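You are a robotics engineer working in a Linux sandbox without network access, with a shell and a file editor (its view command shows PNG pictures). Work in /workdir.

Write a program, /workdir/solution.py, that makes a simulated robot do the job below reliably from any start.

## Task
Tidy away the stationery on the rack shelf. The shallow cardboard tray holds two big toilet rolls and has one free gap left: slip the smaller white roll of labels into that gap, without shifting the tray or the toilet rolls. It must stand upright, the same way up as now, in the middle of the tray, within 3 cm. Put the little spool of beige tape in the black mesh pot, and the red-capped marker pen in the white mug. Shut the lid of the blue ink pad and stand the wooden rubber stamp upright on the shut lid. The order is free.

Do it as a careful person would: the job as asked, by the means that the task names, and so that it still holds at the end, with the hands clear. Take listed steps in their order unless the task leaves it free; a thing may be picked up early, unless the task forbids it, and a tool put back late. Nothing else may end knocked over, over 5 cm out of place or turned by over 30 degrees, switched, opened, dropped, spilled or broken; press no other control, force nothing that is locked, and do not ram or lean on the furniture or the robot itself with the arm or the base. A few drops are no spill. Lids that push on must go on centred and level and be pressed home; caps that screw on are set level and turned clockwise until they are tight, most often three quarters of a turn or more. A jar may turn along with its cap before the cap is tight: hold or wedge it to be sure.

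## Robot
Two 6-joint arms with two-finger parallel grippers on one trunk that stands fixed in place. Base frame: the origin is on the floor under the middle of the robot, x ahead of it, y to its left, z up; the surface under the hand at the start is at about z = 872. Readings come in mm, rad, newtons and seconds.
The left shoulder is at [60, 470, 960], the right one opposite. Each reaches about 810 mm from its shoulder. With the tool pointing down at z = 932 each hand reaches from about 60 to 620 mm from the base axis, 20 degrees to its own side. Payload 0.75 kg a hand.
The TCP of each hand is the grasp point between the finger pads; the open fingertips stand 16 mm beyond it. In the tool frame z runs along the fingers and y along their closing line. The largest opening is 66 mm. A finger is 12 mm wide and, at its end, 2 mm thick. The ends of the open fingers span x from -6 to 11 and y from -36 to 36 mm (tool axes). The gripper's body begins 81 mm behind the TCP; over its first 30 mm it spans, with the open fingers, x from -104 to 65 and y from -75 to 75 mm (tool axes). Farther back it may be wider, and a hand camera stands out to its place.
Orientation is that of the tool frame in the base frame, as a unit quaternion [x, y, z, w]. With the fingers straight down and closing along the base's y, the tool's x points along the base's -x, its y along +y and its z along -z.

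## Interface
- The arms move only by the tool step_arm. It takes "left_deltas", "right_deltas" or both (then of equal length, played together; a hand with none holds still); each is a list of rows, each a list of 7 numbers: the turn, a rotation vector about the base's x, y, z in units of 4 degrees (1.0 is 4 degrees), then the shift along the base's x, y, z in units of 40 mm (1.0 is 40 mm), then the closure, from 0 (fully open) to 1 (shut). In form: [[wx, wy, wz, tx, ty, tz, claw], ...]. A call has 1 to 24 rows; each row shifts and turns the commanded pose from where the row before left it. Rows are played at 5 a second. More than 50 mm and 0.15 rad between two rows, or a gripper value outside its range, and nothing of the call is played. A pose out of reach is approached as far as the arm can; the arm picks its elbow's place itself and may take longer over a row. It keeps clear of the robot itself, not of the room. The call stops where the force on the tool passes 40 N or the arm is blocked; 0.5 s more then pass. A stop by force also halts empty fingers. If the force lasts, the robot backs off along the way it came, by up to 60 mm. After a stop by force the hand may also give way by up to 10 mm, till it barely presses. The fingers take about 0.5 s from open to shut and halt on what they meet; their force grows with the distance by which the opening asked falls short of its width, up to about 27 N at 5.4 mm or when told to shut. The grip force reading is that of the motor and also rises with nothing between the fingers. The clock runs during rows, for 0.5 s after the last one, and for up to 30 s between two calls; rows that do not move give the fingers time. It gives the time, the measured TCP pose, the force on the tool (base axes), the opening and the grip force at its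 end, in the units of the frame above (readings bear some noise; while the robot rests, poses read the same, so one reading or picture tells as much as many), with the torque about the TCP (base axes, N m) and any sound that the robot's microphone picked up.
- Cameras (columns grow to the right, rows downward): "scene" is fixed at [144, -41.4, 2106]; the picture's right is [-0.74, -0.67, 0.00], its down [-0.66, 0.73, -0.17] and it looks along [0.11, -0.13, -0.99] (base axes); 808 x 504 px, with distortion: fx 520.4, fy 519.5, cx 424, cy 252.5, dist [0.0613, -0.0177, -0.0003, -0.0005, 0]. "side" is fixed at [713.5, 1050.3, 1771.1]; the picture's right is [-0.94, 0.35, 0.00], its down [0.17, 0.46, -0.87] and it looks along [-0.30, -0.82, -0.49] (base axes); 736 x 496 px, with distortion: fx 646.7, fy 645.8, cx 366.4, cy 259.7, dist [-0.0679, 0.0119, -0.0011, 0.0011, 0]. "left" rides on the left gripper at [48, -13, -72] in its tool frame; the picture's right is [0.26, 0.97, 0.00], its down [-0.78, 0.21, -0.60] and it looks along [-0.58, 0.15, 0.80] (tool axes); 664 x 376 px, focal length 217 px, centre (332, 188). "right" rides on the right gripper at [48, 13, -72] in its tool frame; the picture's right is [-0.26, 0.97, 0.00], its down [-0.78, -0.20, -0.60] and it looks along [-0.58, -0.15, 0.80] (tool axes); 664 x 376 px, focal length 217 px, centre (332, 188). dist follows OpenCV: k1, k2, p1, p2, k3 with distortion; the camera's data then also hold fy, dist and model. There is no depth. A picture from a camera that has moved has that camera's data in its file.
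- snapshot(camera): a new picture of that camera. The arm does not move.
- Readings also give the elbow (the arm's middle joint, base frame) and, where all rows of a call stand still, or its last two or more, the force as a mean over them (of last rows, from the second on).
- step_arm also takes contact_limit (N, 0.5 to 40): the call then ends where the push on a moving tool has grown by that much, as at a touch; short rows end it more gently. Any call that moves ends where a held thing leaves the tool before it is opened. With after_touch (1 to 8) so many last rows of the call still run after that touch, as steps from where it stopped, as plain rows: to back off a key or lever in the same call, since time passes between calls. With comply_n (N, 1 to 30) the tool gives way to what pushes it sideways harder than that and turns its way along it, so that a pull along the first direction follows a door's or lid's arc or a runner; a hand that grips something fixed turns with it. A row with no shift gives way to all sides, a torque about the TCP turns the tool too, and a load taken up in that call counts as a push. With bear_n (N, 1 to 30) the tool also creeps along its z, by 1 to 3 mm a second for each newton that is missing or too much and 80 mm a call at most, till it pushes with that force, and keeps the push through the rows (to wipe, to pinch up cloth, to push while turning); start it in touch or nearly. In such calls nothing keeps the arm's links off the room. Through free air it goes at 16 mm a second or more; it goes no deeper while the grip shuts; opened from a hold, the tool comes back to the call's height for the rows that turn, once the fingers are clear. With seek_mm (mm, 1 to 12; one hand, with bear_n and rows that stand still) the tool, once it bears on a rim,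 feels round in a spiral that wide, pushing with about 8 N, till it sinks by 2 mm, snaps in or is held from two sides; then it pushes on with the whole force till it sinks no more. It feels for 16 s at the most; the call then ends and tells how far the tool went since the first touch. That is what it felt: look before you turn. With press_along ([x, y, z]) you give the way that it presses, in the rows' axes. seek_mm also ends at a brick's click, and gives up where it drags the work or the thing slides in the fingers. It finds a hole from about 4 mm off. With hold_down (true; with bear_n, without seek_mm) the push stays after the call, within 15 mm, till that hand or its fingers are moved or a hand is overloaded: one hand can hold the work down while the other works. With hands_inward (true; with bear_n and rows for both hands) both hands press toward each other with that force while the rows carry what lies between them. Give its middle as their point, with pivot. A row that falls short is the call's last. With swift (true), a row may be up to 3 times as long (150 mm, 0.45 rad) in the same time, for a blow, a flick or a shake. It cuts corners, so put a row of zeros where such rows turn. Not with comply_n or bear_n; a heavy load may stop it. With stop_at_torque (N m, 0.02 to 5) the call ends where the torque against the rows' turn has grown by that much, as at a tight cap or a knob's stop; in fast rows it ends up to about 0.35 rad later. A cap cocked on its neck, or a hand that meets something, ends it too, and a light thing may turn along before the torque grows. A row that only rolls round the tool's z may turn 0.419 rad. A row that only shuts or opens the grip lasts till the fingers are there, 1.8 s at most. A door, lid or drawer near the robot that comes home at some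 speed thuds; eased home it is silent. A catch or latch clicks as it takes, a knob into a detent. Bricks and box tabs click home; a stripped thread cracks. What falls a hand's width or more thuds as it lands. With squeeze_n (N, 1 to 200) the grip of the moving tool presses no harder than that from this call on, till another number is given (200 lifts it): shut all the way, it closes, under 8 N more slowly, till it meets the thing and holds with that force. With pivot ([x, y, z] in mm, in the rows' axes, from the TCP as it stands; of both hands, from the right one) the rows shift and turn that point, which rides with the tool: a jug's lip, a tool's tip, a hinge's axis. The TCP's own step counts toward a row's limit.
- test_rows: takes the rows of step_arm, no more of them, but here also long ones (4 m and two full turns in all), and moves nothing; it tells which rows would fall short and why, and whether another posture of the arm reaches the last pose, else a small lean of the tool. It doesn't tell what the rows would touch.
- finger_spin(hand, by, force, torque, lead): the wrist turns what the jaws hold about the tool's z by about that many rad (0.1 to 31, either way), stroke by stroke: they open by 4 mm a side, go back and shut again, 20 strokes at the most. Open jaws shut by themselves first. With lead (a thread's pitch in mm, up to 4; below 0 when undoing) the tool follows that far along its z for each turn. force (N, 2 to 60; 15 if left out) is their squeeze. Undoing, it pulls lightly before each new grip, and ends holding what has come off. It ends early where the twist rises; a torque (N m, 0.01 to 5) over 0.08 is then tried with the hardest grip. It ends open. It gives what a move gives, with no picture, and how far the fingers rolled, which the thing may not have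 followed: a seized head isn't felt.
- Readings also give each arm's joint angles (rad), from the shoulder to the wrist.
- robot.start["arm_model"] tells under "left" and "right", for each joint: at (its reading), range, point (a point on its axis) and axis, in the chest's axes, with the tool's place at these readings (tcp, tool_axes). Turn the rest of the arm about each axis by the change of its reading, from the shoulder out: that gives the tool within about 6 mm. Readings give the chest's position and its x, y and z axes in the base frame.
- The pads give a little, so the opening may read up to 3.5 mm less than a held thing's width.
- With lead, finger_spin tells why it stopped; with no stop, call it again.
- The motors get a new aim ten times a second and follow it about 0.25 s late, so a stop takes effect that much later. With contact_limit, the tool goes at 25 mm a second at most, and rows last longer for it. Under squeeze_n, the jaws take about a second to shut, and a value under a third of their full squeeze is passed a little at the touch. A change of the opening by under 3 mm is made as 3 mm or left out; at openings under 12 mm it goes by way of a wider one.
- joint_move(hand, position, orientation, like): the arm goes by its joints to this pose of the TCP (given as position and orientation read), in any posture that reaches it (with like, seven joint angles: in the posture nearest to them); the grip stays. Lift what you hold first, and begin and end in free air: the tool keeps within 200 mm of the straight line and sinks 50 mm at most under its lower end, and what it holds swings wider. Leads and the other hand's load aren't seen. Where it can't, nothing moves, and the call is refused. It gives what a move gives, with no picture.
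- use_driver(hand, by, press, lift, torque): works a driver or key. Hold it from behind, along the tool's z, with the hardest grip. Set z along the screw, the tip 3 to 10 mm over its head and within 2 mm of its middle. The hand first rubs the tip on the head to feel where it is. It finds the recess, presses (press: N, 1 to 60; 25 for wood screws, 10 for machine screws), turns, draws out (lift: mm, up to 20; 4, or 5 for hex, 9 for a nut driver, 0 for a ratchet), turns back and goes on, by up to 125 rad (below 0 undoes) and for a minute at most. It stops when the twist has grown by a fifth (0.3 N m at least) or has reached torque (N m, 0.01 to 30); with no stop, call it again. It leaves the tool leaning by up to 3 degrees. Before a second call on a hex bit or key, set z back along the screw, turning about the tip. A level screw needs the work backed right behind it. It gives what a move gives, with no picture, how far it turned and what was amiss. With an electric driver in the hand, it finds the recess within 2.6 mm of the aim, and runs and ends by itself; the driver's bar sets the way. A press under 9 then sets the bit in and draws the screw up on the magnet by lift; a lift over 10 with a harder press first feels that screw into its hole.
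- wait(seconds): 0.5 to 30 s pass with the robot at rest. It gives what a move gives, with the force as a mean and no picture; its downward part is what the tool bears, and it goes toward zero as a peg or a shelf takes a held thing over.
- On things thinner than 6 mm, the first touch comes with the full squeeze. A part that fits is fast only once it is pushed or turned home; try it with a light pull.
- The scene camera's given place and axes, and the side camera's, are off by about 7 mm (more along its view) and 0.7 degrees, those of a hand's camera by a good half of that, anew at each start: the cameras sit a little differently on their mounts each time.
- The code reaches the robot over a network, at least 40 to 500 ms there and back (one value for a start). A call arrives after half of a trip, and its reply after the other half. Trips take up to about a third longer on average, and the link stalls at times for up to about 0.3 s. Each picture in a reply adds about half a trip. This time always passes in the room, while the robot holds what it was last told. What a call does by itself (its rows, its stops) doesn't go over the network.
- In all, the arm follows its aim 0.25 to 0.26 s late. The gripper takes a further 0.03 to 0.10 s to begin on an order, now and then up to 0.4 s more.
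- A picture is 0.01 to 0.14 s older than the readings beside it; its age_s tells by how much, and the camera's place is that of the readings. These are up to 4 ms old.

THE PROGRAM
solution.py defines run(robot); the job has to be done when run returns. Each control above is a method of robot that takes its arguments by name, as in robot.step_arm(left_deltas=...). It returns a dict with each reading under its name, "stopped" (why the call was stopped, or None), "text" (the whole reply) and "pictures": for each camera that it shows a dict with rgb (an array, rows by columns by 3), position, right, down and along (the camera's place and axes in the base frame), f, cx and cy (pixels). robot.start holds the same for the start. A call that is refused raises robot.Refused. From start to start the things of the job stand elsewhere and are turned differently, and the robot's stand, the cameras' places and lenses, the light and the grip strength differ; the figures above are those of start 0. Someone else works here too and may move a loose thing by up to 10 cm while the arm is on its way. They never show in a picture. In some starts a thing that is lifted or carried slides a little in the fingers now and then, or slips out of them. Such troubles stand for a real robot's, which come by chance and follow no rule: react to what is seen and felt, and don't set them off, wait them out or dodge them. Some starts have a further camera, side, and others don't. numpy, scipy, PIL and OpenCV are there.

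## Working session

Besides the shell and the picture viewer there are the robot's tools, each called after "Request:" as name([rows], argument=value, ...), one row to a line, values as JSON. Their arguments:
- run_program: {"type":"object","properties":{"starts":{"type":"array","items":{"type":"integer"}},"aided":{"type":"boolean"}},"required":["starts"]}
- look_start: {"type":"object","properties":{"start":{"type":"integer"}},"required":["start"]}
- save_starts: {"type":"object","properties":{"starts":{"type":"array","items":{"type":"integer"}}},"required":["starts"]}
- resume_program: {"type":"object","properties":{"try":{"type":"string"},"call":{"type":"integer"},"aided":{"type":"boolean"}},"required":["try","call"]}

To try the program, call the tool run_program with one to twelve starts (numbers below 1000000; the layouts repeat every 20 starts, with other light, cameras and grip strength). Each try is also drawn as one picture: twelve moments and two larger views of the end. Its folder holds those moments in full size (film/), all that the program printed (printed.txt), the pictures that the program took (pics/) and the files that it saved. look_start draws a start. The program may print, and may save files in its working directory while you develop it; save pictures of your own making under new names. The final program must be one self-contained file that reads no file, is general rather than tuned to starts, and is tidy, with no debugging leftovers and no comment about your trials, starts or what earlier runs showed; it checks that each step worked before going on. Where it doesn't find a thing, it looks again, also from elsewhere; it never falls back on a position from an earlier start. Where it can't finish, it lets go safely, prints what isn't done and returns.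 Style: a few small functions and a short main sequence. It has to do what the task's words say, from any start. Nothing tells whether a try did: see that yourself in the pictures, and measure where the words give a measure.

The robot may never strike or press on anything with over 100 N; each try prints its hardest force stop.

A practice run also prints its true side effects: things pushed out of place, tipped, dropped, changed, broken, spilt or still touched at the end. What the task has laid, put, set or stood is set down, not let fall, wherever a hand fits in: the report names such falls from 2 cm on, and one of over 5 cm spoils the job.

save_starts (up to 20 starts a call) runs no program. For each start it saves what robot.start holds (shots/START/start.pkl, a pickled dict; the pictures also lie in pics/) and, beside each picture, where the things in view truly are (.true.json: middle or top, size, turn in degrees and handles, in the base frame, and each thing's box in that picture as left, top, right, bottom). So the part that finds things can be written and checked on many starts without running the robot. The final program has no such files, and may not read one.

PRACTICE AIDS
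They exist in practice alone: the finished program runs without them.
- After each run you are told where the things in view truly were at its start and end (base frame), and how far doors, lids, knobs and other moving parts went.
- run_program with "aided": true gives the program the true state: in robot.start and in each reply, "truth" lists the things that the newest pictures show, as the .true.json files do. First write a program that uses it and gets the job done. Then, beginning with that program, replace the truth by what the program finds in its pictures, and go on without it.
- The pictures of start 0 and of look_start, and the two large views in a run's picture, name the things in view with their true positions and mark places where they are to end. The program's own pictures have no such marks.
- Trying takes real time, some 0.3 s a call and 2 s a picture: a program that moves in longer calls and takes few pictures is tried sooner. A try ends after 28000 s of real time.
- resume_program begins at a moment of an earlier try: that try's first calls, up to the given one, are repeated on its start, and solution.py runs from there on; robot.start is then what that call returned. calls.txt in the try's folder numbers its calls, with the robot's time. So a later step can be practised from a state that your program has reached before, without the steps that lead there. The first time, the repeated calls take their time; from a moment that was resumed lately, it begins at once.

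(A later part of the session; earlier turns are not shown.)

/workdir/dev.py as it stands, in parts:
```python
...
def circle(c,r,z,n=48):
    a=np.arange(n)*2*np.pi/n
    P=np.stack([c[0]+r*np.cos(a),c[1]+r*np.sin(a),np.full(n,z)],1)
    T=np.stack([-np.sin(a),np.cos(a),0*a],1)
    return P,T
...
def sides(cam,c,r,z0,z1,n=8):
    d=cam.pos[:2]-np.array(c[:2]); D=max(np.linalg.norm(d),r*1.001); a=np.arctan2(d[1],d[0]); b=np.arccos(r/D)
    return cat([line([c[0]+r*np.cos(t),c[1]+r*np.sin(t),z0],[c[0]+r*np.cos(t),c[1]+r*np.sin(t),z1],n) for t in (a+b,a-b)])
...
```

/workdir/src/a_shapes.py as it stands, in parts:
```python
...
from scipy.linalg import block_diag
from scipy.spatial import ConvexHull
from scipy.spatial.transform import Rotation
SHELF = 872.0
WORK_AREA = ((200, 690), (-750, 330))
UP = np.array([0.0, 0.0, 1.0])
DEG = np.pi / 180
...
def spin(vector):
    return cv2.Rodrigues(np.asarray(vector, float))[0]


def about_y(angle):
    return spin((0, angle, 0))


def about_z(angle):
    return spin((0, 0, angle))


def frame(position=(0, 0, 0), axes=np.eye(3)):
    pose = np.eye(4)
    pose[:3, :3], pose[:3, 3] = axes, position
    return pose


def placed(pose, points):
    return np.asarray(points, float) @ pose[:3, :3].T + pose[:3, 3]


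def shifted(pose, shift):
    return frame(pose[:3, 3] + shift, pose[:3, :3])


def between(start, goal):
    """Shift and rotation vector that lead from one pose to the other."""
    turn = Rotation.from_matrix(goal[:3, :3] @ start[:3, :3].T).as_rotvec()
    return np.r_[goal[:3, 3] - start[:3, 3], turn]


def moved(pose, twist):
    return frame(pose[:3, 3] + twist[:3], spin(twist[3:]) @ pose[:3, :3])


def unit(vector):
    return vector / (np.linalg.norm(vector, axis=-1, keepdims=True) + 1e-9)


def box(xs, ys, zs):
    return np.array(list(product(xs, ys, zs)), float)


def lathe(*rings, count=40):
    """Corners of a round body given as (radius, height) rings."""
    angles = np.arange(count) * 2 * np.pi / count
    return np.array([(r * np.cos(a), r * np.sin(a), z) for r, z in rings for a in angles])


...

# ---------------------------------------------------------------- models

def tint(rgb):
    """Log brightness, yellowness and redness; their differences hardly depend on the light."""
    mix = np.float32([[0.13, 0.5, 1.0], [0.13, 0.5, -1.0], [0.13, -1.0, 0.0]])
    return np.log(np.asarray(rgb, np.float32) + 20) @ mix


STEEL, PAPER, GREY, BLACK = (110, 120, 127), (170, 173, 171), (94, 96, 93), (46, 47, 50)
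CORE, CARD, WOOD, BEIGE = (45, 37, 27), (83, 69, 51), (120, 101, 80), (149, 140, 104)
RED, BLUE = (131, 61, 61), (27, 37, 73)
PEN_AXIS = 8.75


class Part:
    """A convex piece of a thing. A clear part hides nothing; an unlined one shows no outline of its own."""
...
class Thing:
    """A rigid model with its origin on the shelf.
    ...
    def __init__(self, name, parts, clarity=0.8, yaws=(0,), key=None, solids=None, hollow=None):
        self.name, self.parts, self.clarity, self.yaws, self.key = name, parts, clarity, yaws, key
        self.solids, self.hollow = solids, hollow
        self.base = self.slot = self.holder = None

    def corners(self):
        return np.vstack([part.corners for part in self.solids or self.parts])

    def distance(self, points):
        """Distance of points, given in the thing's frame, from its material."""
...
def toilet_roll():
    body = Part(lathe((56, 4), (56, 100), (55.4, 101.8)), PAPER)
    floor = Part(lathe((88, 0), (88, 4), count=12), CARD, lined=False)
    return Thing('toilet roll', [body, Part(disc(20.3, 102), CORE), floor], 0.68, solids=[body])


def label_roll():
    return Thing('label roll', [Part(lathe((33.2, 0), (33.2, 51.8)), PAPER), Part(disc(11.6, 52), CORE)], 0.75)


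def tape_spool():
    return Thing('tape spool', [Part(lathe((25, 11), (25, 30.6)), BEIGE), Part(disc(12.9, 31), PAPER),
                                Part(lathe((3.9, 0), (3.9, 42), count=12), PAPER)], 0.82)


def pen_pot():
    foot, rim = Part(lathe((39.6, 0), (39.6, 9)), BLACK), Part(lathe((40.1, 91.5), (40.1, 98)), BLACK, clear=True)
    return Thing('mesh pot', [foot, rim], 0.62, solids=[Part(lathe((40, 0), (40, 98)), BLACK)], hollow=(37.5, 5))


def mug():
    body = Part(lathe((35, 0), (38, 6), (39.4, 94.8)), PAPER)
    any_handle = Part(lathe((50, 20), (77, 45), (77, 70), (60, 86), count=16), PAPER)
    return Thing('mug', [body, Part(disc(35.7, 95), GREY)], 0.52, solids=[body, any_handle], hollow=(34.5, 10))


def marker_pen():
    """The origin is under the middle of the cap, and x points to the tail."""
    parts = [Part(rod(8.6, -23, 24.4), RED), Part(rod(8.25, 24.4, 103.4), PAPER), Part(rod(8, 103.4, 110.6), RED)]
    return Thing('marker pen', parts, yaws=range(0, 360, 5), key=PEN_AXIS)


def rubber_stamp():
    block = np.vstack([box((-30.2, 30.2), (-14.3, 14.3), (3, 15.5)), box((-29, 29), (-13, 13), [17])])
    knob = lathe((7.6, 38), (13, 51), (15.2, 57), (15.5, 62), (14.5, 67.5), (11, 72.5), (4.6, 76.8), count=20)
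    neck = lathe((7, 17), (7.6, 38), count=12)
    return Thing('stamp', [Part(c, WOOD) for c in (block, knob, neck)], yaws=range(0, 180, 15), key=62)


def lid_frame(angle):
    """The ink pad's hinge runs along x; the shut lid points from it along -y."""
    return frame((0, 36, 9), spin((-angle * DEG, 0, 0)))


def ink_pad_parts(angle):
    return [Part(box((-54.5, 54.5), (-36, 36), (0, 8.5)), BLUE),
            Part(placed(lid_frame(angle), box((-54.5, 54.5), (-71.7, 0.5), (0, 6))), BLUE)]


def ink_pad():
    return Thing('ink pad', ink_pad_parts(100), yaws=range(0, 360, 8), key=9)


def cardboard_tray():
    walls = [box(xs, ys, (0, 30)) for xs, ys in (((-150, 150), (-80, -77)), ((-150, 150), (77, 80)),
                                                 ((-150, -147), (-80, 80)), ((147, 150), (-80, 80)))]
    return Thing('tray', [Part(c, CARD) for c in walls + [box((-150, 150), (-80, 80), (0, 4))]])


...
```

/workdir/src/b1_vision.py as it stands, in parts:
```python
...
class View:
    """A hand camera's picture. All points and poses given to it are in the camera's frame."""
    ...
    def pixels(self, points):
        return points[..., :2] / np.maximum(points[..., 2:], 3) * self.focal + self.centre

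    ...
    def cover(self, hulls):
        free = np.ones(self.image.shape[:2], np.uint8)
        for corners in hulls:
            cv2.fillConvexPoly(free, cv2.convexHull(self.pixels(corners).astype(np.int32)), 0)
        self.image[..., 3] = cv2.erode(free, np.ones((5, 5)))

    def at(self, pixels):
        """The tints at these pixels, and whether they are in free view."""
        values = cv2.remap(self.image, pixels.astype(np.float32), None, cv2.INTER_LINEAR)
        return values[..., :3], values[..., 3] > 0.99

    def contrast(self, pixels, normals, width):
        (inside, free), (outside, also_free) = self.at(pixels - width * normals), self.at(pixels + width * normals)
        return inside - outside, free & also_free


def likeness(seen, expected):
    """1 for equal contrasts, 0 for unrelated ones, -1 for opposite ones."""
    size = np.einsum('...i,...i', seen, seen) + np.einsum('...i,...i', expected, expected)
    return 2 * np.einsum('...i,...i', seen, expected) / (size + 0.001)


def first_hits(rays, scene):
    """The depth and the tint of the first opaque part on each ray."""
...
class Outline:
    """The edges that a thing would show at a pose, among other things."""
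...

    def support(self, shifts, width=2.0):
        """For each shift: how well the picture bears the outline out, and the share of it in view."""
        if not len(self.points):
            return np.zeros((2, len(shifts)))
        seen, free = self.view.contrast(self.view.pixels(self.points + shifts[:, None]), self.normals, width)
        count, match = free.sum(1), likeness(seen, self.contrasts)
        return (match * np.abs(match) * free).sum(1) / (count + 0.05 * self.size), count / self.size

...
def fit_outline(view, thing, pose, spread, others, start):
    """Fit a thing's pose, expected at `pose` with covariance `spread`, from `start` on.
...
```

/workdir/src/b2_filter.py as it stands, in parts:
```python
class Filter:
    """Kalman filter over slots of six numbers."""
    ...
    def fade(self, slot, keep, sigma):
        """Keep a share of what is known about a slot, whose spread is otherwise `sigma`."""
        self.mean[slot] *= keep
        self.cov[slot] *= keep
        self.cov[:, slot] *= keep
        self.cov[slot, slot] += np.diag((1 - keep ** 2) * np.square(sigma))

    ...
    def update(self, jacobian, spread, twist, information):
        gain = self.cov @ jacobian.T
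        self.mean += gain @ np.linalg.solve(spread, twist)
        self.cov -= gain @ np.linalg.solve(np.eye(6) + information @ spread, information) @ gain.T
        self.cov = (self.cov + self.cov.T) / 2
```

```bash
cd /workdir && ls src && cat src/d_arm.py src/e_world.py && sed -n '/^def finger_sections/,$p' src/a_shapes.py
```

```text
a_shapes.py
b1_vision.py
b2_filter.py
c_arm_model.py
d_arm.py
e_world.py


def camera_pose(picture):
    axes = np.array([picture['right'], picture['down'], picture['along']]).T
    return frame(picture['position'], Rotation.from_matrix(axes).as_matrix())


class Arm:
    """An arm that is asked for true poses: it allows for its joints' offsets and dead bands."""

    OFFSETS = np.array([2, 2, 3, 4, 4, 4]) * DEG
    DRIFT = np.array([2, 2, 2, 0.35 * DEG, 0.35 * DEG, 0.35 * DEG])
    MOUNT = np.array([4, 4, 4, 0.3 * DEG, 0.3 * DEG, 0.3 * DEG])
    DEAD_BAND = 0.85 * np.array([0.3, 1.1, 0.55, 0.6, 0.3, 0.25]) * DEG

    def __init__(self, robot, side, belief):
        self.robot, self.side, self.belief = robot, side, belief
        model, chest = robot.start['arm_model'][side], np.array(robot.start['chest position'])
        self.chain = Chain(model, chest)
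        tool = frame(chest + model['tcp'], Rotation.from_matrix(np.transpose(model['tool_axes'])).as_matrix())
        self.nominal_mount = np.linalg.inv(tool) @ camera_pose(robot.start['pictures'][side])
        self.joints, self.opening = self.chain.joints(tool), robot.start[side + '_grip_width']
        self.offsets = belief.add(self.offset_spread())
        self.drift, self.mount = belief.add(np.diag(self.DRIFT ** 2)), belief.add(np.diag(self.MOUNT ** 2))
        self.fingers = Thing('fingers', fingertips(self.opening), 0.6)
        self.fingers.base, self.fingers.slot, self.fingers.holder = np.eye(4), belief.add(np.zeros((6, 6))), self
        self.wind_up, self.closure, self.calibrated = np.zeros(6), 0.0, False

    def offset_spread(self):
        """The joints may be off by degrees, but in such a way that the TCP stays within millimetres."""
        working = np.array([0, 0.4, 1.2, 0, 1.5, 0])
        levers = np.array([between(self.chain.pose(working), self.chain.pose(working + step))[:3] / 1e-3
                           for step in 1e-3 * np.eye(6)])
        return np.linalg.inv(np.diag(self.OFFSETS ** -2) + levers @ levers.T / 6 ** 2)

    def pose(self, joints=None):
        joints = self.joints if joints is None else joints
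        return moved(self.chain.pose(joints + self.belief.mean[self.offsets]), self.belief.mean[self.drift])

    def solve(self, pose):
        return self.chain.joints(moved(pose, -self.belief.mean[self.drift])) - self.belief.mean[self.offsets]

    def lens(self):
        """The camera's pose in the tool frame."""
        return moved(self.nominal_mount, self.belief.mean[self.mount])

    def camera(self):
        return self.pose() @ self.lens()

    def note(self, reading):
        """Take in a new reading of the tool's pose."""
        travel = np.linalg.norm(between(self.chain.pose(self.joints), reading) * (1, 1, 1, 150, 150, 150))
        self.belief.fade(self.drift, np.exp(-travel / 250), self.DRIFT)
        self.joints = self.chain.joints(reading)

    def view(self):
        picture = self.robot.snapshot(camera=self.side)['pictures'][self.side]
        self.note(camera_pose(picture) @ np.linalg.inv(self.nominal_mount))
        return View(picture)


# ---------------------------------------------------------------- the things on the shelf

def grid(*axes):
    return np.stack(np.meshgrid(*axes), -1).reshape(-1, len(axes))


class World:
    """The arms and the things, and what the pictures have told about them."""

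    FOUND, KEPT = 0.76, 0.55
    FIT_NOISE = np.diag(np.square([0.3, 0.3, 0.6, 0.3 * DEG, 0.3 * DEG, 0.3 * DEG]))

    def __init__(self, robot):
        self.belief = Filter()
        self.right, self.left = Arm(robot, 'right', self.belief), Arm(robot, 'left', self.belief)
        self.rolls = [toilet_roll(), toilet_roll()]
        self.labels, self.tape, self.pot, self.mug = label_roll(), tape_spool(), pen_pot(), mug()
        self.pen, self.stamp, self.pad, self.tray = marker_pen(), rubber_stamp(), ink_pad(), cardboard_tray()
        self.things = [*self.rolls, self.pad, self.labels, self.mug, self.pot, self.tape, self.pen, self.stamp]
        for thing in self.things:
            thing.slot = self.belief.add(np.zeros((6, 6)))

    def pose(self, thing):
        if thing is self.tray:
            a, b = (self.pose(roll)[:3, 3] for roll in self.rolls)
            return frame((a + b) / 2, about_z(np.arctan2(b[1] - a[1], b[0] - a[0])))
        pose = moved(thing.base, self.belief.mean[thing.slot])
        return thing.holder.pose() @ pose if thing.holder else pose

    def expect(self, thing, pose, sigma, holder=None):
        """Start afresh on a thing's pose, given in the holder's frame if it has one."""
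        thing.base, thing.holder = pose, holder
        self.belief.fade(thing.slot, 0, np.multiply(sigma, (1, 1, 1, DEG, DEG, DEG)))

    def scene(self, without=(), seen_from=np.eye(4)):
        known = [thing for thing in self.things if thing.base is not None]
        known += [self.tray] if all(roll in known for roll in self.rolls) else []
        return [(thing, np.linalg.inv(seen_from) @ self.pose(thing)) for thing in known if thing not in without]

    def fit(self, view, arm, thing, start, least):
        """Fit a thing from the pose `start` on, and take the fit in if its support is at least `least`."""
        def relative():
            return np.linalg.inv(arm.camera()) @ self.pose(thing)
        jacobian = self.belief.jacobian(relative, (arm.offsets, arm.drift, arm.mount, thing.slot))
        spread = jacobian @ self.belief.cov @ jacobian.T + self.FIT_NOISE
        others = self.scene([thing], arm.camera())
        twist, information = fit_outline(view, thing, relative(), spread, others, start)
        support, share = Outline(view, thing, moved(relative(), twist), others).support(np.zeros((1, 3)))
        if support[0] >= least * thing.clarity and twist @ np.linalg.solve(spread, twist) < 30:
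            self.belief.update(jacobian, spread, twist, information)
            return support[0], share[0]
        return 0, share[0]

    def track(self, view, arm, thing, shifts):
        """Look for a thing close to where it is expected; the shifts to try are in the camera's frame."""
        pose = np.linalg.inv(arm.camera()) @ self.pose(thing)
        support, share = Outline(view, thing, pose, self.scene([thing], arm.camera())).support(shifts)
        best = np.argmax(support * (share > 0.25) - 0.004 * np.linalg.norm(shifts, axis=1))
        if share[best] <= 0.25:
            return 0, 0
        return self.fit(view, arm, thing, shifted(pose, shifts[best]), self.KEPT)

    def candidates(self, view, arm, thing, area):
        """The best supported upright poses of a thing on free places of an area of the shelf."""
        camera, found = arm.camera(), []
        to_camera, others = np.linalg.inv(camera), self.scene([thing], camera)
        steps = grid(np.arange(-22.5, 23, 3), np.arange(-22.5, 23, 3), [0])
        taken = [(other, np.linalg.inv(pose)) for other, pose in self.scene([thing]) if not other.holder]
        for tile in grid(*(np.arange(low + 24, high + 24, 48) for low, high in area), [SHELF]):
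            spots = placed(to_camera, tile + steps + (thing.key or thing.corners()[:, 2].max()) * UP)
            tints, keep = (a[0] for a in view.at(view.pixels(spots)[None]))
            keep &= np.linalg.norm(spots, axis=1) < 480
            if thing.key:
                keep &= likeness(tints - tint(STEEL), thing.parts[0].tint - tint(STEEL)) > 0.8
            for other, to_other in taken:
                if keep.any() and not (other is self.tray and thing in self.rolls):
                    keep &= other.distance(placed(to_other, tile + steps + 2 * UP)) > 5
            for yaw in thing.yaws if keep.any() else ():
                pose = to_camera @ frame(tile, about_z(yaw * DEG))
                shifts = steps[keep] @ camera[:3, :3]
                support, share = Outline(view, thing, pose, others).support(shifts, 2.5)
                score = support * np.clip(share / 0.3 - 1.2, 0, 1)
                found.append((score.max(), shifted(pose, shifts[score.argmax()])))
        return sorted(found, key=lambda item: -item[0])[:3]

    def search(self, view, arm, thing, area):
        """Look for a thing all over an area."""
        before = thing.base, thing.holder, self.belief.mean.copy(), self.belief.cov.copy()
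        for score, pose in self.candidates(view, arm, thing, area):
            if score > 0.35 * thing.clarity:
                self.expect(thing, arm.camera() @ pose, (50, 50, 0.3, 0.1, 0.1, 30 if thing.key else 0))
                support, share = self.fit(view, arm, thing, pose, self.FOUND)
                if support and share > 0.65:
                    return support, share
                thing.base, thing.holder, self.belief.mean[:], self.belief.cov[:] = before
        return 0, 0

    def look(self, arm):
        """Take a picture, find what can be found in it, and return the things that it shows."""
        view, shown = arm.view(), []
        if not arm.calibrated and arm.opening > 64:
            arm.calibrated, _ = self.track(view, arm, arm.fingers, grid(*3 * [np.arange(-12, 12.1, 1.5)]))
        view.cover([placed(np.linalg.inv(arm.lens()), hull) for hull in finger_hulls(arm.opening)])
        nearby = grid(np.arange(-12, 12.1, 1.5), np.arange(-12, 12.1, 1.5), [0])
        for thing in sorted(self.things, key=lambda thing: thing.base is None):
            support, share = 0, 1
            if thing.base is not None:
                support, share = self.track(view, arm, thing, nearby @ arm.camera()[:3, :3])
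            if not support and share > 0.5:
                support, share = self.search(view, arm, thing, WORK_AREA)
            if support:
                thing.support = support
                shown.append(thing)
        return shown
def finger_sections(opening, side, *sections):
    """Corners of a finger, in the tool frame, from its cross-sections (z, xs, ys)."""
    return np.vstack([box(xs, [side * (opening / 2 + y) for y in ys], [z]) for z, xs, ys in sections])


def fingertips(opening):
    tip, middle = (16, (0.4, 10.2), (-0.45, 1.15)), (-6, (-7.4, 14.7), (1.7, 10.6))
    return [Part(finger_sections(opening, side, tip, middle), BLACK) for side in (-1, 1)]


def finger_hulls(opening):
    tip, knee = (16, (0, 10.4), (-0.4, 1.4)), (-27, (-20, 20), (3.5, 21))
    root = (-42, (-27, 29), (4.5, 25)), (-60, (-20, 24), (5.5, 27))
    return [finger_sections(opening, side, *sections) for side in (-1, 1) for sections in ((tip, knee), (knee, *root))]
```

```bash
cd /workdir && python - <<'EOF'
s=open('src/a_shapes.py').read()
s=s[:s.index('def finger_sections')]+'''def rack():
    """The goods at the back of the shelf and the rack's sides."""
    zones = (((635, 900), (-400, 500), (0, 108)), ((550, 900), (130, 500), (0, 108)),
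             ((100, 900), (-900, -765), (0, 400)), ((100, 900), (535, 700), (0, 400)))
    return Thing('rack', [Part(box(*zone), STEEL) for zone in zones])


def finger_hulls(opening):
    """The tips, shafts and roots of the two fingers, in the tool frame."""
    sections = [(16, (0.4, 10.2), (-0.45, 1.15)), (-6, (-7.4, 14.7), (1.7, 10.6)), (-27, (-20, 20), (3.5, 21)),
                (-42, (-27, 29), (4.5, 25)), (-60, (-20, 24), (5.5, 27))]
    return [np.vstack([box(xs, side * (opening / 2 + np.array(ys)), [z]) for z, xs, ys in sections[a:b]])
            for a, b in ((0, 2), (1, 3), (2, 5)) for side in (-1, 1)]


def gripper_skin(opening):
    """Points on the fingers, their carriage and rail, the motor, the cameras and the wrist."""
    carriage = box((-20, 20), (-opening / 2 - 26, opening / 2 + 26), (-82, -60))
    body = [box((-37, 29), (-75, 75), (-96, -70)), box((-113, 12), (-28, 28), (-130, -90)),
            box((40, 61), (-21, 21), (-92, -71))]
    wrist = box((-42, 42), (-42, 42), (-240, -127))
    return np.vstack([skin(finger_hulls(opening), 6), skin([carriage, *body], 12), skin([wrist], 25)])
'''
s=s.replace('''

# ---------------------------------------------------------------- models
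''','''

def skin(hulls, spacing):
    """Points all over the surfaces of convex bodies."""
    weights = np.array([(i, j, 14 - i - j) for i in range(15) for j in range(15 - i)]) / 14
    points = np.vstack([*hulls, *((weights @ c[ConvexHull(c).simplices]).reshape(-1, 3) for c in hulls)])
    return points[np.unique(points // spacing, axis=0, return_index=True)[1]]


# ---------------------------------------------------------------- models
''')
s=s.replace('''def box(xs, ys, zs):
    return np.array(list(product(xs, ys, zs)), float)
''','''def box(xs, ys, zs):
    """All combinations of the coordinates: the corners of a box, or a grid."""
    return np.array(list(product(xs, ys, zs)), float)
''')
s=s.replace("from scipy.spatial import ConvexHull","from scipy.optimize import differential_evolution\nfrom scipy.spatial import ConvexHull")
s=s.replace('''        self.solids, self.hollow = solids, hollow
        self.base = self.slot = self.holder = None

    def corners(self):
        return np.vstack([part.corners for part in self.solids or self.parts])
''','''        self.solids, self.hollow, self.forms = solids, hollow, [parts]
        self.base = self.slot = self.holder = None
        self.missing = self.stowed = False

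    def hulls(self):
        return [part.corners for part in self.solids or self.parts]
''')
s=s.replace('''    return Thing('ink pad', ink_pad_parts(100), yaws=range(0, 360, 8), key=9)
''','''    forms = [ink_pad_parts(angle) for angle in LID_ANGLES]
    pad = Thing('ink pad', forms[LID_ANGLES.index(100)], yaws=range(0, 360, 8), key=9)
    pad.forms = forms
    return pad
''')
s=s.replace("PEN_AXIS = 8.75\n","PEN_AXIS = 8.75\nLID_ANGLES = (0, 8, 20, 35, 50, 65, 80, 100, 115, 130)\n")
s=s.replace("WORK_AREA = ((200, 690), (-750, 330))","WORK_AREA = np.array([(160, -760), (735, 330)])")
open('src/a_shapes.py','w').write(s)
EOF
cat > src/c_arm_model.py <<'EOF'


# ---------------------------------------------------------------- arms

class Setback(Exception):
    """A step went wrong and has to be tried again."""


def tool_axes(heading, tilt=0.0, roll=0.0):
    """The fingers point down, tilted toward the heading."""
    return about_z(heading) @ about_y(np.pi - tilt) @ about_z(roll)


def camera_pose(picture):
    axes = np.array([picture['right'], picture['down'], picture['along']]).T
    return frame(picture['position'], Rotation.from_matrix(axes).as_matrix())


class Chain:
    """Kinematics of one arm: waist, shoulder, elbow and a wrist of roll, pitch and roll."""

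    RANGE = np.array([(-2.0, -1.6, 0.3, -2.6, 0.35, -2.92), (2.0, 1.17, 3.0, 2.6, 2.12, 2.92)])
    BEND = np.array([0, 0.196, -0.196, 0, 0, 0])

    def __init__(self, model, chest):
        shoulder, elbow, wrist, tcp = np.array([model['point'][i] for i in (1, 3, 5)] + [model['tcp']])
        self.shoulder = shoulder + chest
        self.upper, self.fore, self.hand = np.linalg.norm([elbow - shoulder, wrist - elbow, tcp - wrist], axis=1)

    def pose(self, joints):
        waist, shoulder, elbow, roll, pitch, twist = joints + self.BEND
        upper = about_z(waist) @ about_y(shoulder)
        fore = upper @ about_y(elbow)
        tool = fore @ about_z(roll) @ about_y(pitch) @ about_z(twist)
        return frame(self.shoulder + self.upper * upper[:, 2] + self.fore * fore[:, 2] + self.hand * tool[:, 2], tool)

    def to_wrist(self, pose):
        return pose[:3, 3] - self.hand * pose[:3, 2] - self.shoulder

    def joints(self, pose):
        """The elbow-up joint angles for a pose; out of reach, the elbow is straight."""
        x, y, z = self.to_wrist(pose)
        cosine = (x * x + y * y + z * z - self.upper ** 2 - self.fore ** 2) / (2 * self.upper * self.fore)
        waist, elbow = np.arctan2(y, x), np.arccos(min(cosine, 1))
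        shoulder = np.arctan2(np.hypot(x, y), z) - np.arctan2(self.fore * np.sin(elbow),
                                                              self.upper + self.fore * np.cos(elbow))
        wrist = (about_z(waist) @ about_y(shoulder + elbow)).T @ pose[:3, :3]
        return np.array([waist, shoulder, elbow, np.arctan2(wrist[1, 2], wrist[0, 2]),
                         np.arccos(np.clip(wrist[2, 2], -1, 1)), np.arctan2(wrist[2, 1], -wrist[2, 0])]) - self.BEND

    def overreach(self, pose):
        return np.linalg.norm(self.to_wrist(pose)) - (self.upper + self.fore - 9)

    def within_reach(self, pose):
        """The pose, leaned outward about the TCP as far as it takes to reach it."""
        for _ in range(6):
            if self.overreach(pose) < 0.2:
                break
            lever = np.cross(pose[:3, 2], unit(self.to_wrist(pose)))
            angle = min(self.overreach(pose) / (self.hand * np.linalg.norm(lever) + 1), 0.3)
            pose = moved(pose, np.r_[0, 0, 0, angle * unit(lever)])
        return pose
EOF
cat > src/d_arm.py <<'EOF'


class Arm:
    """An arm that is asked for true poses: it allows for its joints' offsets and dead bands."""

    OFFSETS = np.array([1.5, 1.5, 2, 4, 4, 4]) * DEG
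    DRIFT = np.array([2, 2, 2, 0.35 * DEG, 0.35 * DEG, 0.35 * DEG])
    MOUNT = np.array([4, 4, 4, 0.3 * DEG, 0.3 * DEG, 0.3 * DEG])
    DEAD_BAND = 0.85 * np.array([0.3, 1.1, 0.55, 0.6, 0.3, 0.25]) * DEG
    WIDE, ALOFT = 66.0, SHELF + 125

    def __init__(self, robot, side, belief):
        self.robot, self.side, self.belief = robot, side, belief
        model, chest = robot.start['arm_model'][side], np.array(robot.start['chest position'])
        self.chain = Chain(model, chest)
        tool = frame(chest + model['tcp'], Rotation.from_matrix(np.transpose(model['tool_axes'])).as_matrix())
        self.nominal_mount = np.linalg.inv(tool) @ camera_pose(robot.start['pictures'][side])
        self.home = frame(self.chain.shoulder + (230, 0, 190), tool_axes(0))
        self.joints, self.opening = self.chain.joints(tool), robot.start[side + '_grip_width']
        self.wind_up, self.closure, self.calibrations, self.load = np.zeros(6), 0.0, 0, None
        self.offsets = belief.add(self.offset_spread())
        self.drift, self.mount = belief.add(np.diag(self.DRIFT ** 2)), belief.add(np.diag(self.MOUNT ** 2))
        hulls = finger_hulls(self.opening)
        self.fingers = Thing('fingers', [Part(c, INK, lined=i < 2) for i, c in enumerate(hulls[:4])], 1.0)
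        self.fingers.base, self.fingers.slot, self.fingers.holder = np.eye(4), belief.add(np.zeros((6, 6))), self

    def offset_spread(self):
        """The joints may be off by degrees, but in such a way that the TCP stays within millimetres."""
        working = np.array([0, 0.4, 1.2, 0, 1.5, 0])
        levers = np.array([between(self.chain.pose(working), self.chain.pose(working + step))[:3] / 1e-3
                           for step in 1e-3 * np.eye(6)])
        return np.linalg.inv(np.diag(self.OFFSETS ** -2) + levers @ levers.T / 4 ** 2)

    def pose(self, joints=None):
        joints = self.joints if joints is None else joints
        return moved(self.chain.pose(joints + self.belief.mean[self.offsets]), self.belief.mean[self.drift])

    def solve(self, pose):
        return self.chain.joints(moved(pose, -self.belief.mean[self.drift])) - self.belief.mean[self.offsets]

    def lens(self):
        """The camera's pose in the tool frame."""
        return moved(self.nominal_mount, self.belief.mean[self.mount])

    def camera(self):
        return self.pose() @ self.lens()

    def grasp(self):
        """The tool's pose in the frame of the thing that it holds."""
        return np.linalg.inv(moved(self.load.base, self.belief.mean[self.load.slot]))

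    def note(self, reading):
        """Take in a new reading of the tool's pose."""
        travel = np.linalg.norm(between(self.chain.pose(self.joints), reading) * (1, 1, 1, 150, 150, 150))
        self.belief.fade(self.drift, np.exp(-travel / 250), self.DRIFT)
        self.joints = self.chain.joints(reading)

    def view(self):
        picture = self.robot.snapshot(camera=self.side)['pictures'][self.side]
        self.note(camera_pose(picture) @ np.linalg.inv(self.nominal_mount))
        return View(picture)

    def play(self, rows, **options):
        for first in range(0, len(rows), 24):
            try:
                reply = self.robot.step_arm(**{self.side + '_deltas': rows[first:first + 24]}, **options)
            except self.robot.Refused as refusal:
                raise Setback(refusal) from None
            axes = Rotation.from_quat(reply[self.side + '_orientation']).as_matrix()
            self.note(frame(reply[self.side + '_position'], axes))
            self.opening = reply[self.side + '_grip_width']
            if reply['stopped']:
                self.wind_up = np.zeros(6)
                raise Setback(reply['stopped'])

    def follow(self, poses):
        """Pass through poses; each joint's command leads it by its dead band."""
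        rows, joints, aim = [], self.joints, self.chain.pose(self.joints + self.wind_up)
        for target in map(self.solve, poses):
            if np.abs(target - joints).max() > 1:
                raise Setback('the way would flip the wrist')
            lead = self.wind_up + (target - joints) * self.DEAD_BAND / (0.025 * DEG)
            self.wind_up, joints = np.clip(lead, -self.DEAD_BAND, self.DEAD_BAND), target
            twist = between(aim, self.chain.pose(joints + self.wind_up))
            count = int(max(np.linalg.norm(twist[:3]) / 42, np.linalg.norm(twist[3:]) / 0.14)) + 1
            rows += count * [[*(twist[3:] / (4 * DEG * count)), *(twist[:3] / (40 * count)), self.closure]]
            aim = moved(aim, twist)
        self.play(rows + [[0, 0, 0, 0, 0, 0, self.closure]])

    def grip(self, opening):
        self.closure = 1 - opening / self.WIDE
        self.play(2 * [[0, 0, 0, 0, 0, 0, self.closure]])

    def line(self, goal, pace=20):
        """Go straight, by `pace` mm a row."""
        start = self.pose()
        twist = between(start, goal)
        count = int(np.linalg.norm(twist * (1, 1, 1, 150, 150, 150)) / pace) + 1
        self.follow([self.chain.within_reach(moved(start, twist * (k + 1) / count)) for k in range(count)])

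    def settle(self, goal, pace=20, tolerance=0.8):
        """Go straight, then take up what the joints' friction has left."""
        for _ in range(4):
            self.line(goal, pace)
            if np.linalg.norm(between(self.pose(), self.chain.within_reach(goal))[:3]) < tolerance:
                break

    def outer_points(self):
        points = [*finger_hulls(self.opening), box((-113, 61), (-28, 28), [-90]), box((-37, 29), (-75, 75), [-70])]
        if self.load:
            points.append(placed(np.linalg.inv(self.grasp()), np.vstack(self.load.hulls())))
        return np.vstack(points)

    def aloft(self, pose):
        """The pose, raised till hand and load pass over everything on the shelf."""
        points = self.outer_points()
        for _ in range(3):
            pose = self.chain.within_reach(shifted(pose, max(self.ALOFT - placed(pose, points)[:, 2].min(), 0) * UP))
        return pose

    def travel(self, goal):
        """Rise, then swing over to the place above the goal."""
        if self.aloft(self.pose())[2, 3] > self.pose()[2, 3] + 8:
            self.line(self.aloft(self.pose()))
        end = self.solve(self.aloft(goal))
        count = int(np.abs((end - self.joints) / (0.06, 0.07, 0.1, 0.12, 0.12, 0.13)).max() + 0.9)
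        if count:
            self.follow([self.aloft(self.pose(joints)) for joints in np.linspace(self.joints, end, count + 1)[1:]])
EOF
sed -i 's/^RED, BLUE = (131, 61, 61), (27, 37, 73)/RED, BLUE, INK = (131, 61, 61), (27, 37, 73), (24, 25, 28)/' src/a_shapes.py
cat > src/e_world.py <<'EOF'


# ---------------------------------------------------------------- the things on the shelf

class World:
    """The arms and the things, and what the pictures have told about them."""

    FOUND, KEPT = 0.76, 0.55
    FIT_NOISE = np.diag(np.square([0.3, 0.3, 0.6, 0.3 * DEG, 0.3 * DEG, 0.3 * DEG]))
    STANDING, HELD = (1.5, 1.5, 0.3, 0.1, 0.1, 2), (2, 2, 2, 4, 4, 4)
    LOOKOUTS = ((440, -290), (280, -280), (280, -70), (420, -90), (300, -520), (490, -540), (310, 130), (430, 130),
                (200, 40), (200, -200), (210, -420), (230, -660), (400, -660), (560, -400), (520, -140))

    def __init__(self, robot):
        self.belief, self.view = Filter(), None
        self.right, self.left = Arm(robot, 'right', self.belief), Arm(robot, 'left', self.belief)
        self.rolls = [toilet_roll(), toilet_roll()]
        self.labels, self.tape, self.pot, self.mug = label_roll(), tape_spool(), pen_pot(), mug()
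        self.pen, self.stamp, self.pad = marker_pen(), rubber_stamp(), ink_pad()
        self.tray, self.rack = cardboard_tray(), rack()
        self.things = [*self.rolls, self.pad, self.labels, self.mug, self.pot, self.tape, self.pen, self.stamp]
        for thing in self.things:
            thing.slot, thing.missing = self.belief.add(np.zeros((6, 6))), True

    def pose(self, thing):
        if thing is self.tray:
            a, b = sorted((self.pose(roll)[:3, 3] for roll in self.rolls), key=lambda place: place[1])
            return frame((a + b) / 2, about_z(np.arctan2(b[1] - a[1], b[0] - a[0])))
        pose = moved(thing.base, self.belief.mean[thing.slot])
        return thing.holder.pose() @ pose if thing.holder else pose

    def expect(self, thing, pose, sigma, holder=None):
        """Start afresh on a thing's pose, given in the holder's frame if it has one."""
        thing.base, thing.holder, thing.missing = pose, holder, False
        self.belief.fade(thing.slot, 0, np.multiply(sigma, (1, 1, 1, DEG, DEG, DEG)))

    def scene(self, without=(), seen_from=np.eye(4)):
        known = [thing for thing in self.things if not thing.missing and not thing.stowed]
        known += [self.tray] if all(roll.base is not None for roll in self.rolls) else []
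        return [(thing, np.linalg.inv(seen_from) @ self.pose(thing)) for thing in known if thing not in without]

    def outline(self, thing, camera):
        return Outline(self.view, thing, np.linalg.inv(camera) @ self.pose(thing), self.scene([thing], camera))

    def fit(self, arm, thing, start, least, in_view):
        """Fit a thing from the pose `start` on, and take the fit in if it has the support and share in view asked."""
        def relative():
            return np.linalg.inv(arm.camera()) @ self.pose(thing)
        jacobian = self.belief.jacobian(relative, (arm.offsets, arm.drift, arm.mount, thing.slot))
        spread = jacobian @ self.belief.cov @ jacobian.T + self.FIT_NOISE
        others = self.scene([thing], arm.camera())
        twist, information = fit_outline(self.view, thing, relative(), spread, others, start)
        support, share = Outline(self.view, thing, moved(relative(), twist), others).support()
        good = support[0] > least * thing.clarity and share[0] > in_view and twist @ np.linalg.solve(spread, twist) < 30
        if good:
            self.belief.update(jacobian, spread, twist, information)
        return good

    def track(self, arm, thing, shifts):
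        """Look for a thing, in each of its forms, at shifts from where it is expected."""
        camera, usual, trials = arm.camera(), thing.parts, []
        shifts = shifts @ camera[:3, :3]
        for thing.parts in thing.forms:
            support, share = self.outline(thing, camera).support(shifts)
            scores = support * (share > 0.25) - 0.004 * np.linalg.norm(shifts, axis=1) + 0.03 * (thing.parts is usual)
            trials.append((scores.max(), shifts[scores.argmax()], thing.parts))
        _, shift, thing.parts = max(trials, key=lambda trial: trial[0])
        start = shifted(np.linalg.inv(camera) @ self.pose(thing), shift)
        good = self.fit(arm, thing, start, *((self.KEPT, 0.25) if thing.parts is usual else (self.FOUND, 0.5)))
        thing.parts = thing.parts if good else usual
        return good

    def candidates(self, arm, thing, area):
        """The best supported upright poses of a thing on free places of an area of the shelf."""
        camera, found = arm.camera(), []
        to_camera, others = np.linalg.inv(camera), self.scene([thing], camera)
        taken = [(other, np.linalg.inv(pose)) for other, pose in self.scene([thing])
                 if not other.holder and not (other is self.tray and thing in self.rolls)]
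        steps = box(np.arange(-22.5, 23, 3), np.arange(-22.5, 23, 3), [0])
        for tile in box(*(np.arange(low + 24, high + 24, 48) for low, high in area.T), [SHELF]):
            spots = placed(to_camera, tile + steps + (thing.key or thing.parts[1].corners[:, 2].max()) * UP)
            tints, keep = (values[0] for values in self.view.at(self.view.pixels(spots)[None]))
            keep &= np.linalg.norm(spots, axis=1) < 480
            if thing.key:
                keep &= likeness(tints - tint(STEEL), thing.parts[0].tint - tint(STEEL)) > 0.8
            for other, to_other in taken if keep.any() else ():
                keep &= other.distance(placed(to_other, tile + steps + 2 * UP)) > 5
            for yaw in thing.yaws if keep.any() else ():
                pose, shifts = to_camera @ frame(tile, about_z(yaw * DEG)), steps[keep] @ camera[:3, :3]
                support, share = Outline(self.view, thing, pose, others).support(shifts, 2.5)
                scores = support * np.clip(share / 0.3 - 1.2, 0, 1)
                found.append((scores.max(), shifted(pose, shifts[scores.argmax()])))
        return [pose for score, pose in sorted(found, key=lambda item: -item[0])[:3] if score > 0.35 * thing.clarity]

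    def search(self, arm, thing, area):
        """Look for a thing all over an area, given by two corners."""
        before = thing.base, thing.missing, self.belief.mean.copy(), self.belief.cov.copy()
        for pose in self.candidates(arm, thing, area):
            self.expect(thing, arm.camera() @ pose, (50, 50, 0.3, 0.1, 0.1, 30 if thing.key else 0))
            if self.fit(arm, thing, pose, self.FOUND, 0.65):
                return True
            thing.base, thing.missing, self.belief.mean[:], self.belief.cov[:] = before
        return False

    def look(self, arm):
        """Take a picture. Returns the things that it shows, and those that it should show but does not."""
        self.view, shown, absent = arm.view(), [], []
        span = np.arange(-12, 12.1, 1.5)
        if arm.calibrations < 3 and arm.opening > arm.WIDE - 1:
            arm.calibrations += self.track(arm, arm.fingers, box(span, span, span))
        self.view.cover([placed(np.linalg.inv(arm.lens()), hull) for hull in finger_hulls(arm.opening)])
        if arm.load:
            self.expect(arm.load, np.linalg.inv(arm.grasp()), self.HELD, arm)
        for thing in sorted(self.things, key=lambda thing: (thing.missing, not thing.holder)):
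            if thing.stowed or thing.holder not in (None, arm):
                continue
            if thing.missing:
                shown += [thing] * self.search(arm, thing, WORK_AREA)
                continue
            share = self.outline(thing, arm.camera()).support()[1][0]
            shifts = box(span[::2], span[::2], span[::2]) if thing.holder else box(span, span, [0])
            if share > 0.25 and self.track(arm, thing, shifts):
                shown.append(thing)
            elif share > 0.5:
                found = not thing.holder and self.search(arm, thing, self.pose(thing)[:2, 3] + [[-140], [140]])
                (shown if found else absent).append(thing)
        return shown, absent

    def use(self, arm):
        """Make room for an arm by sending the other one home."""
        other = self.left if arm is self.right else self.right
        if np.linalg.norm(between(other.pose(), other.home)[:3]) > 60:
            other.travel(other.home)
        return arm

    def sweep(self, things):
        """Look from place after place until none of the things is missing."""
        places = np.array(self.LOOKOUTS)
        if things[0].base is not None:
            places = places[np.argsort(np.linalg.norm(places + (20, 0) - self.pose(things[0])[:2, 3], axis=1))]
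        for x, y in places:
            if not any(thing.missing for thing in things):
                return
            arm = self.use(self.left if y > 0 else self.right)
            arm.travel(frame((x, y, SHELF + 245), tool_axes(-0.25 if y > 0 else 0.25)))
            self.look(arm)
        if any(thing.missing for thing in things):
            raise Setback('not found: ' + ', '.join(thing.name for thing in things if thing.missing))

    def viewpoints(self, arm, thing):
        """Poses from which the hand's camera has a close and free view of a thing, the best first."""
        place, rated = self.pose(thing)[:3, 3], []
        self.view.cover([placed(np.linalg.inv(arm.lens()), hull) for hull in finger_hulls(arm.opening)])
        x, y, _ = place - arm.chain.shoulder
        held = arm.load and np.linalg.inv(arm.lens()) @ np.linalg.inv(arm.grasp())
        for turn, shift in product((0, -0.7, 0.7), box((-60, -20, 20, 60), (-70, 0, 70), (170, 205))):
            axes = tool_axes(np.arctan2(y, x) + turn)
            pose = arm.aloft(frame(place + axes @ shift * (1, 1, -1), axes))
            camera, joints = pose @ arm.lens(), arm.solve(pose)
            others = self.scene([thing, arm.load], camera) + ([(arm.load, held)] if arm.load else [])
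            relative = np.linalg.inv(camera) @ self.pose(thing)
            share = Outline(self.view, thing, relative, others).support()[1][0]
            slant = np.hypot(*(camera[:2, 3] - place[:2]))
            if abs(pose[1, 3] + 115) < 585 and (joints == joints.clip(*Chain.RANGE)).all():
                rated.append((share - slant / 700 - 0.02 * np.abs(joints - arm.joints).sum(), pose))
        return [pose for _, pose in sorted(rated, key=lambda item: -item[0])]

    def inspect(self, arm, thing):
        """Make sure of a thing's place by a look from close by."""
        for choice in (0, 5, 12):
            self.sweep([thing])
            poses = self.viewpoints(self.use(arm), thing)
            if poses:
                arm.travel(poses[min(choice, len(poses) - 1)])
                if thing in self.look(arm)[0]:
                    return
            thing.missing = choice > 0
        raise Setback(f'no clear view of the {thing.name}')
EOF
python - <<'EOF'
s=open('/workdir/src/b1_vision.py').read()
s=s.replace("def support(self, shifts, width=2.0):","def support(self, shifts=np.zeros((1, 3)), width=2.0):")
s=s.replace('''        return inside - outside, free & also_free
''','''        return inside - outside, free & also_free

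    def area(self, corners, colour):
        """How many square mm of a colour show within the outline of a convex body."""
        region = np.zeros(self.image.shape[:2], np.uint8)
        cv2.fillConvexPoly(region, cv2.convexHull(self.pixels(corners).astype(np.int32)), 1)
        hues = self.image[region * self.image[..., 3] > 0][:, 1:3] - tint(STEEL)[1:]
        count = np.sum(likeness(hues, (tint(colour) - tint(STEEL))[1:]) > 0.85)
        return count * (corners[:, 2].mean() / self.focal) ** 2
''')
open('/workdir/src/b1_vision.py','w').write(s)
EOF
cat > src/f_handling.py <<'EOF'


# ---------------------------------------------------------------- planning and handling

PICK_HEIGHTS, PLACE_HEIGHTS = (110, 60, 25, 0), (112, 75, 40, 12, 0)
TOO_RISKY = 90


def pinch(point, heading, tilt=0.0, roll=0.0, depth=11):
    """The tool's pose when a point lies between the pads, `depth` beyond the TCP."""
    axes = tool_axes(heading, tilt, roll)
    return frame(point - axes @ (5.3, 0, depth), axes)


def way_in(arm, pose, heights, direction=UP):
    """Poses that lead down to a pose."""
    return [arm.chain.within_reach(shifted(pose, h * direction)) if h else pose for h in heights]


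def risk_meter(world, arm, opening, without=(), load=np.zeros((0, 3))):
    """A function that rates a list of tool poses by how near they come to joint limits and obstacles."""
    hand = gripper_skin(opening)
    obstacles = []
    for thing, pose in world.scene(without) + [(world.rack, frame(SHELF * UP))]:
        corners = placed(pose, np.vstack(thing.hulls()))
        obstacles.append((thing, np.linalg.inv(pose), corners.min(0) - 20, corners.max(0) + 20))

    def risk(poses):
        joints = np.array([arm.solve(pose) for pose in poses])
        beyond = np.maximum(Chain.RANGE[0] - joints, joints - Chain.RANGE[1]).max()
        total = 4 * np.exp(min(beyond / 0.08, 0)) + 2000 * max(beyond, 0) + 2 * np.abs(joints[:, 3]).max()
        total += 50 * max(*map(arm.chain.overreach, poses), 0.2) - 10 + 200 * (np.abs(np.diff(joints, axis=0)) > 1).any()
        points = np.vstack([placed(pose, hand) for pose in poses] + [placed(pose, load) + 8 * UP for pose in poses])
        gaps = [placed(poses[-1], hand[hand[:, 2] < -10])[:, 2].min() - SHELF]
        low_corner, high_corner = points.min(0), points.max(0)
        for thing, to_thing, low, high in obstacles:
            if (low < high_corner).all() and (high > low_corner).all():
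                near = points[points[:, 2] < high[2]]
                near = near[((near > low) & (near < high)).all(1)]
                gaps.append(thing.distance(placed(to_thing, near)).min(initial=30))
        return total + sum(40 * np.exp(-gap / 3) if gap > 0 else 40 - 30 * gap for gap in gaps)
    return risk


def minimise(cost, bounds):
    best = differential_evolution(cost, bounds, seed=0, popsize=max(8, 24 // len(bounds)), maxiter=6 * len(bounds),
                                  tol=0.02, mutation=(0.4, 0.9), recombination=0.85, polish=False)
    return best.fun, best.x


class Errand:
    """Taking a thing to a target and setting it down.

    `grasps` are pairs of a tool pose in the thing's frame and a cost. `goal(values, grasp)` gives the thing's
    last pose and its cost, for values within `bounds`; the thing comes in against `direction`."""

    def __init__(self, world, thing, target, grasps, opening, width, goal, bounds, direction=UP):
        self.world, self.thing, self.target, self.grasps = world, thing, target, grasps
        self.opening, self.width, self.goal, self.bounds, self.direction = opening, width, goal, bounds, direction

    def placing_cost(self, arm, grasp):
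        load = placed(np.linalg.inv(grasp), skin(self.thing.hulls(), 7))
        risk = risk_meter(self.world, arm, min(self.opening, self.width + 12), [self.thing], load)

        def cost(values):
            pose, extra = self.goal(values, grasp)
            return extra + risk(way_in(arm, pose @ grasp, PLACE_HEIGHTS, self.direction))
        return cost

    def choose(self, arms):
        """The arm, the grasp and the tool's pose at the pick that are best for both ends of the errand."""
        picks, best = [], (2 * TOO_RISKY, None)
        turns = np.arange(0, 360, 10) if len(self.thing.yaws) == 1 else (0,) if self.thing is self.world.pen else \
            np.arange(0, 360, 15)
        for arm in arms:
            risk = risk_meter(self.world, arm, self.opening, [self.thing])
            for grasp, extra in self.grasps:
                poses = [self.world.pose(self.thing) @ frame(axes=about_z(turn * DEG)) @ grasp for turn in turns]
                costs = [risk(way_in(arm, pose, PICK_HEIGHTS)) for pose in poses]
                picks.append((min(costs) + extra, arm, poses[np.argmin(costs)]))
        for cost, arm, pose in sorted(picks, key=lambda pick: pick[0]):
            grasp = np.linalg.inv(self.world.pose(self.thing)) @ pose
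            if cost < min(best[0] - 8, TOO_RISKY):
                total = cost + minimise(self.placing_cost(arm, grasp), self.bounds)[0]
                best = min(best, (total, arm, grasp), key=lambda plan: plan[0])
        if best[1] is None:
            raise Setback(f'no safe way to take the {self.thing.name}')
        return best[1:]

    def watch(self, arm, thing, planned):
        """Look, and give up the approach if the thing is no longer where the plan has it."""
        absent = self.world.look(arm)[1]
        change = between(planned, self.world.pose(thing)) * (1, 1, 1, 60, 60, 60)
        if thing in absent or np.linalg.norm(change) > 16:
            raise Setback(f'the {thing.name} has moved')

    def pick(self, arm, grasp):
        world, thing = self.world, self.thing
        planned = world.pose(thing)
        world.use(arm).travel(way_in(arm, planned @ grasp, PICK_HEIGHTS)[0])
        for height in PICK_HEIGHTS[1:]:
            move = arm.line if height > 30 else arm.settle
            move(shifted(world.pose(thing) @ grasp, height * UP), 20 if height else 7)
            self.watch(arm, thing, planned)
            if height > 30:
                arm.grip(self.opening)
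        arm.grip(0)
        if abs(arm.opening - self.width) > 6:
            raise Setback(f'the fingers missed the {thing.name}')
        arm.load = thing
        world.expect(thing, np.linalg.inv(arm.pose()) @ world.pose(thing), world.HELD, arm)
        arm.line(shifted(arm.pose(), 15 * UP), 5)
        world.look(arm)

    def place(self, arm):
        world = self.world
        world.inspect(arm, self.target)
        planned = world.pose(self.target)
        cost, values = minimise(self.placing_cost(arm, arm.grasp()), self.bounds)
        if cost > 1.5 * TOO_RISKY:
            raise Setback(f'no safe way to set the {self.thing.name} down')

        def tool(height):
            return shifted(self.goal(values, arm.grasp())[0] @ arm.grasp(), height * self.direction)
        arm.travel(tool(PLACE_HEIGHTS[0]))
        for height in PLACE_HEIGHTS[:-1]:
            arm.settle(tool(height), 12, 1.2)
            self.watch(arm, self.target, planned)
            if self.placing_cost(arm, arm.grasp())(values) > cost + 40:
                raise Setback(f'the {self.thing.name} has slid in the fingers')
        arm.settle(tool(0), 4)
        self.release(arm)

    def release(self, arm):
        world, thing = self.world, self.thing
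        pose = world.pose(thing)
        arm.load = None
        world.expect(thing, pose, (3, 3, 1.5, 3, 3, 5 if thing.key else 0))
        arm.grip(min(self.opening, self.width + 14))
        arm.line(shifted(arm.pose(), 35 * UP), 9)
        arm.travel(arm.pose())
        arm.grip(arm.WIDE)

    def run(self, arms):
        self.world.inspect(arms[0], self.thing)
        arm, grasp = self.choose(arms)
        self.pick(arm, grasp)
        self.place(arm)
EOF
cat > src/g_job.py <<'EOF'


# ---------------------------------------------------------------- the job

def nearer_arms(world, thing):
    place = world.pose(thing)[:3, 3]
    return sorted((world.left, world.right), key=lambda arm: np.linalg.norm(place - arm.chain.shoulder))


def labels_are_in_gap(world):
    for roll in world.rolls:
        world.sweep([roll])
    world.inspect(world.right, world.labels)
    pose = np.linalg.inv(world.pose(world.tray)) @ world.pose(world.labels)
    return np.hypot(*pose[:2, 3]) < 27 and pose[2, 3] < 10 and pose[2, 2] > 0.98


def put_labels_in_gap(world):
    """One finger goes into the core. The roll comes in from the side where the gap widens."""
    def goal(values, _):
        return world.pose(world.tray) @ frame((0, 17, 4.5), about_z(values[0])), 0
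    grasps = [(pinch((0, side * 20.5, 39), 0, depth=16), 0) for side in (-1, 1)]
    direction = UP + 0.3 * world.pose(world.tray)[:3, 1]
    Errand(world, world.labels, world.rolls[0], grasps, 37, 23, goal, [(-np.pi, np.pi)], direction).run([world.right])


def holds(world, container, thing, zone, colour, area):
    """Whether a look into the container shows the thing's colour. If it does not, the thing has to be found."""
    for _ in range(2):
        world.inspect(world.right, container)
        pose = np.linalg.inv(world.right.camera()) @ world.pose(container)
        if not thing.stowed or world.view.area(placed(pose, zone), colour) > area:
            return thing.stowed
    thing.stowed, thing.missing = False, True
    return False


def stow(world, thing, container, grasps, opening, width, stem):
    """Lower a thing into a container as far as the hand fits. `stem(grasp)` is the frame at its lower end."""
    def goal(values, grasp):
        yaw, lean_x, lean_y, x, y, fall = values
        foot = world.pose(container)[:3, 3] + (x, y, container.hollow[1] + 1 + fall)
        pose = frame(foot, spin((lean_x, lean_y, 0)) @ about_z(yaw)) @ np.linalg.inv(stem(grasp))
        return pose, fall + 3 * max(fall - 32, 0) + 12 * np.hypot(lean_x, lean_y)
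    bounds = [(-np.pi, np.pi), (-0.4, 0.4), (-0.4, 0.4), (-18, 18), (-18, 18), (2, 42)]
    Errand(world, thing, container, grasps, opening, width, goal, bounds).run([world.right])
    thing.stowed = True


def tape_is_in_pot(world):
    return holds(world, world.pot, world.tape, lathe((30, 10), (30, 35)), BEIGE, 300)


def put_tape_in_pot(world):
    """The spool is held by its upper pin, so that the fingers follow it into the pot."""
    grasps = [(pinch((0, 0, 32.5 + 5 * np.cos(tilt) + 5 * np.sin(tilt)), 0, tilt), 10 * tilt)
              for tilt in np.array([10, 20, 30]) * DEG]
    stow(world, world.tape, world.pot, grasps, 26, 7, lambda _: np.eye(4))


def pen_is_in_mug(world):
    return holds(world, world.mug, world.pen, lathe((35, 95), (65, 125), (35, 140)), RED, 40)


def put_pen_in_mug(world):
    """The pen is taken aslant near one end, so that the other end can hang down."""
    def stem(grasp):
        x, turn = (110.6, -90) if grasp[0, 3] < 44 else (-23, 90)
        return frame((x, 0, PEN_AXIS), about_y(turn * DEG))
    grasps = [(pinch((x, 0, 1.8 + 4.9 * np.sin(tilt)), heading, tilt, roll, depth=16), 0)
              for x, heading in ((14, 0), (76, np.pi)) for roll in (0, np.pi) for tilt in np.array([20, 30, 42]) * DEG]
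    stow(world, world.pen, world.mug, grasps, 36, 16, stem)


def lid_angle(world):
    return LID_ANGLES[world.pad.forms.index(world.pad.parts)]


def lid_is_shut(world):
    world.sweep([world.pad])
    world.inspect(nearer_arms(world, world.pad)[0], world.pad)
    return lid_angle(world) == 0


def shut_lid(world):
    """The shut fingertips come down behind the lid and lead it round its hinge."""
    def arc(values):
        angles = np.linspace(lid_angle(world) + 24, -1, 21)
        tips = [placed(world.pose(world.pad) @ lid_frame(angle), (0, -54, 6)) for angle in angles]
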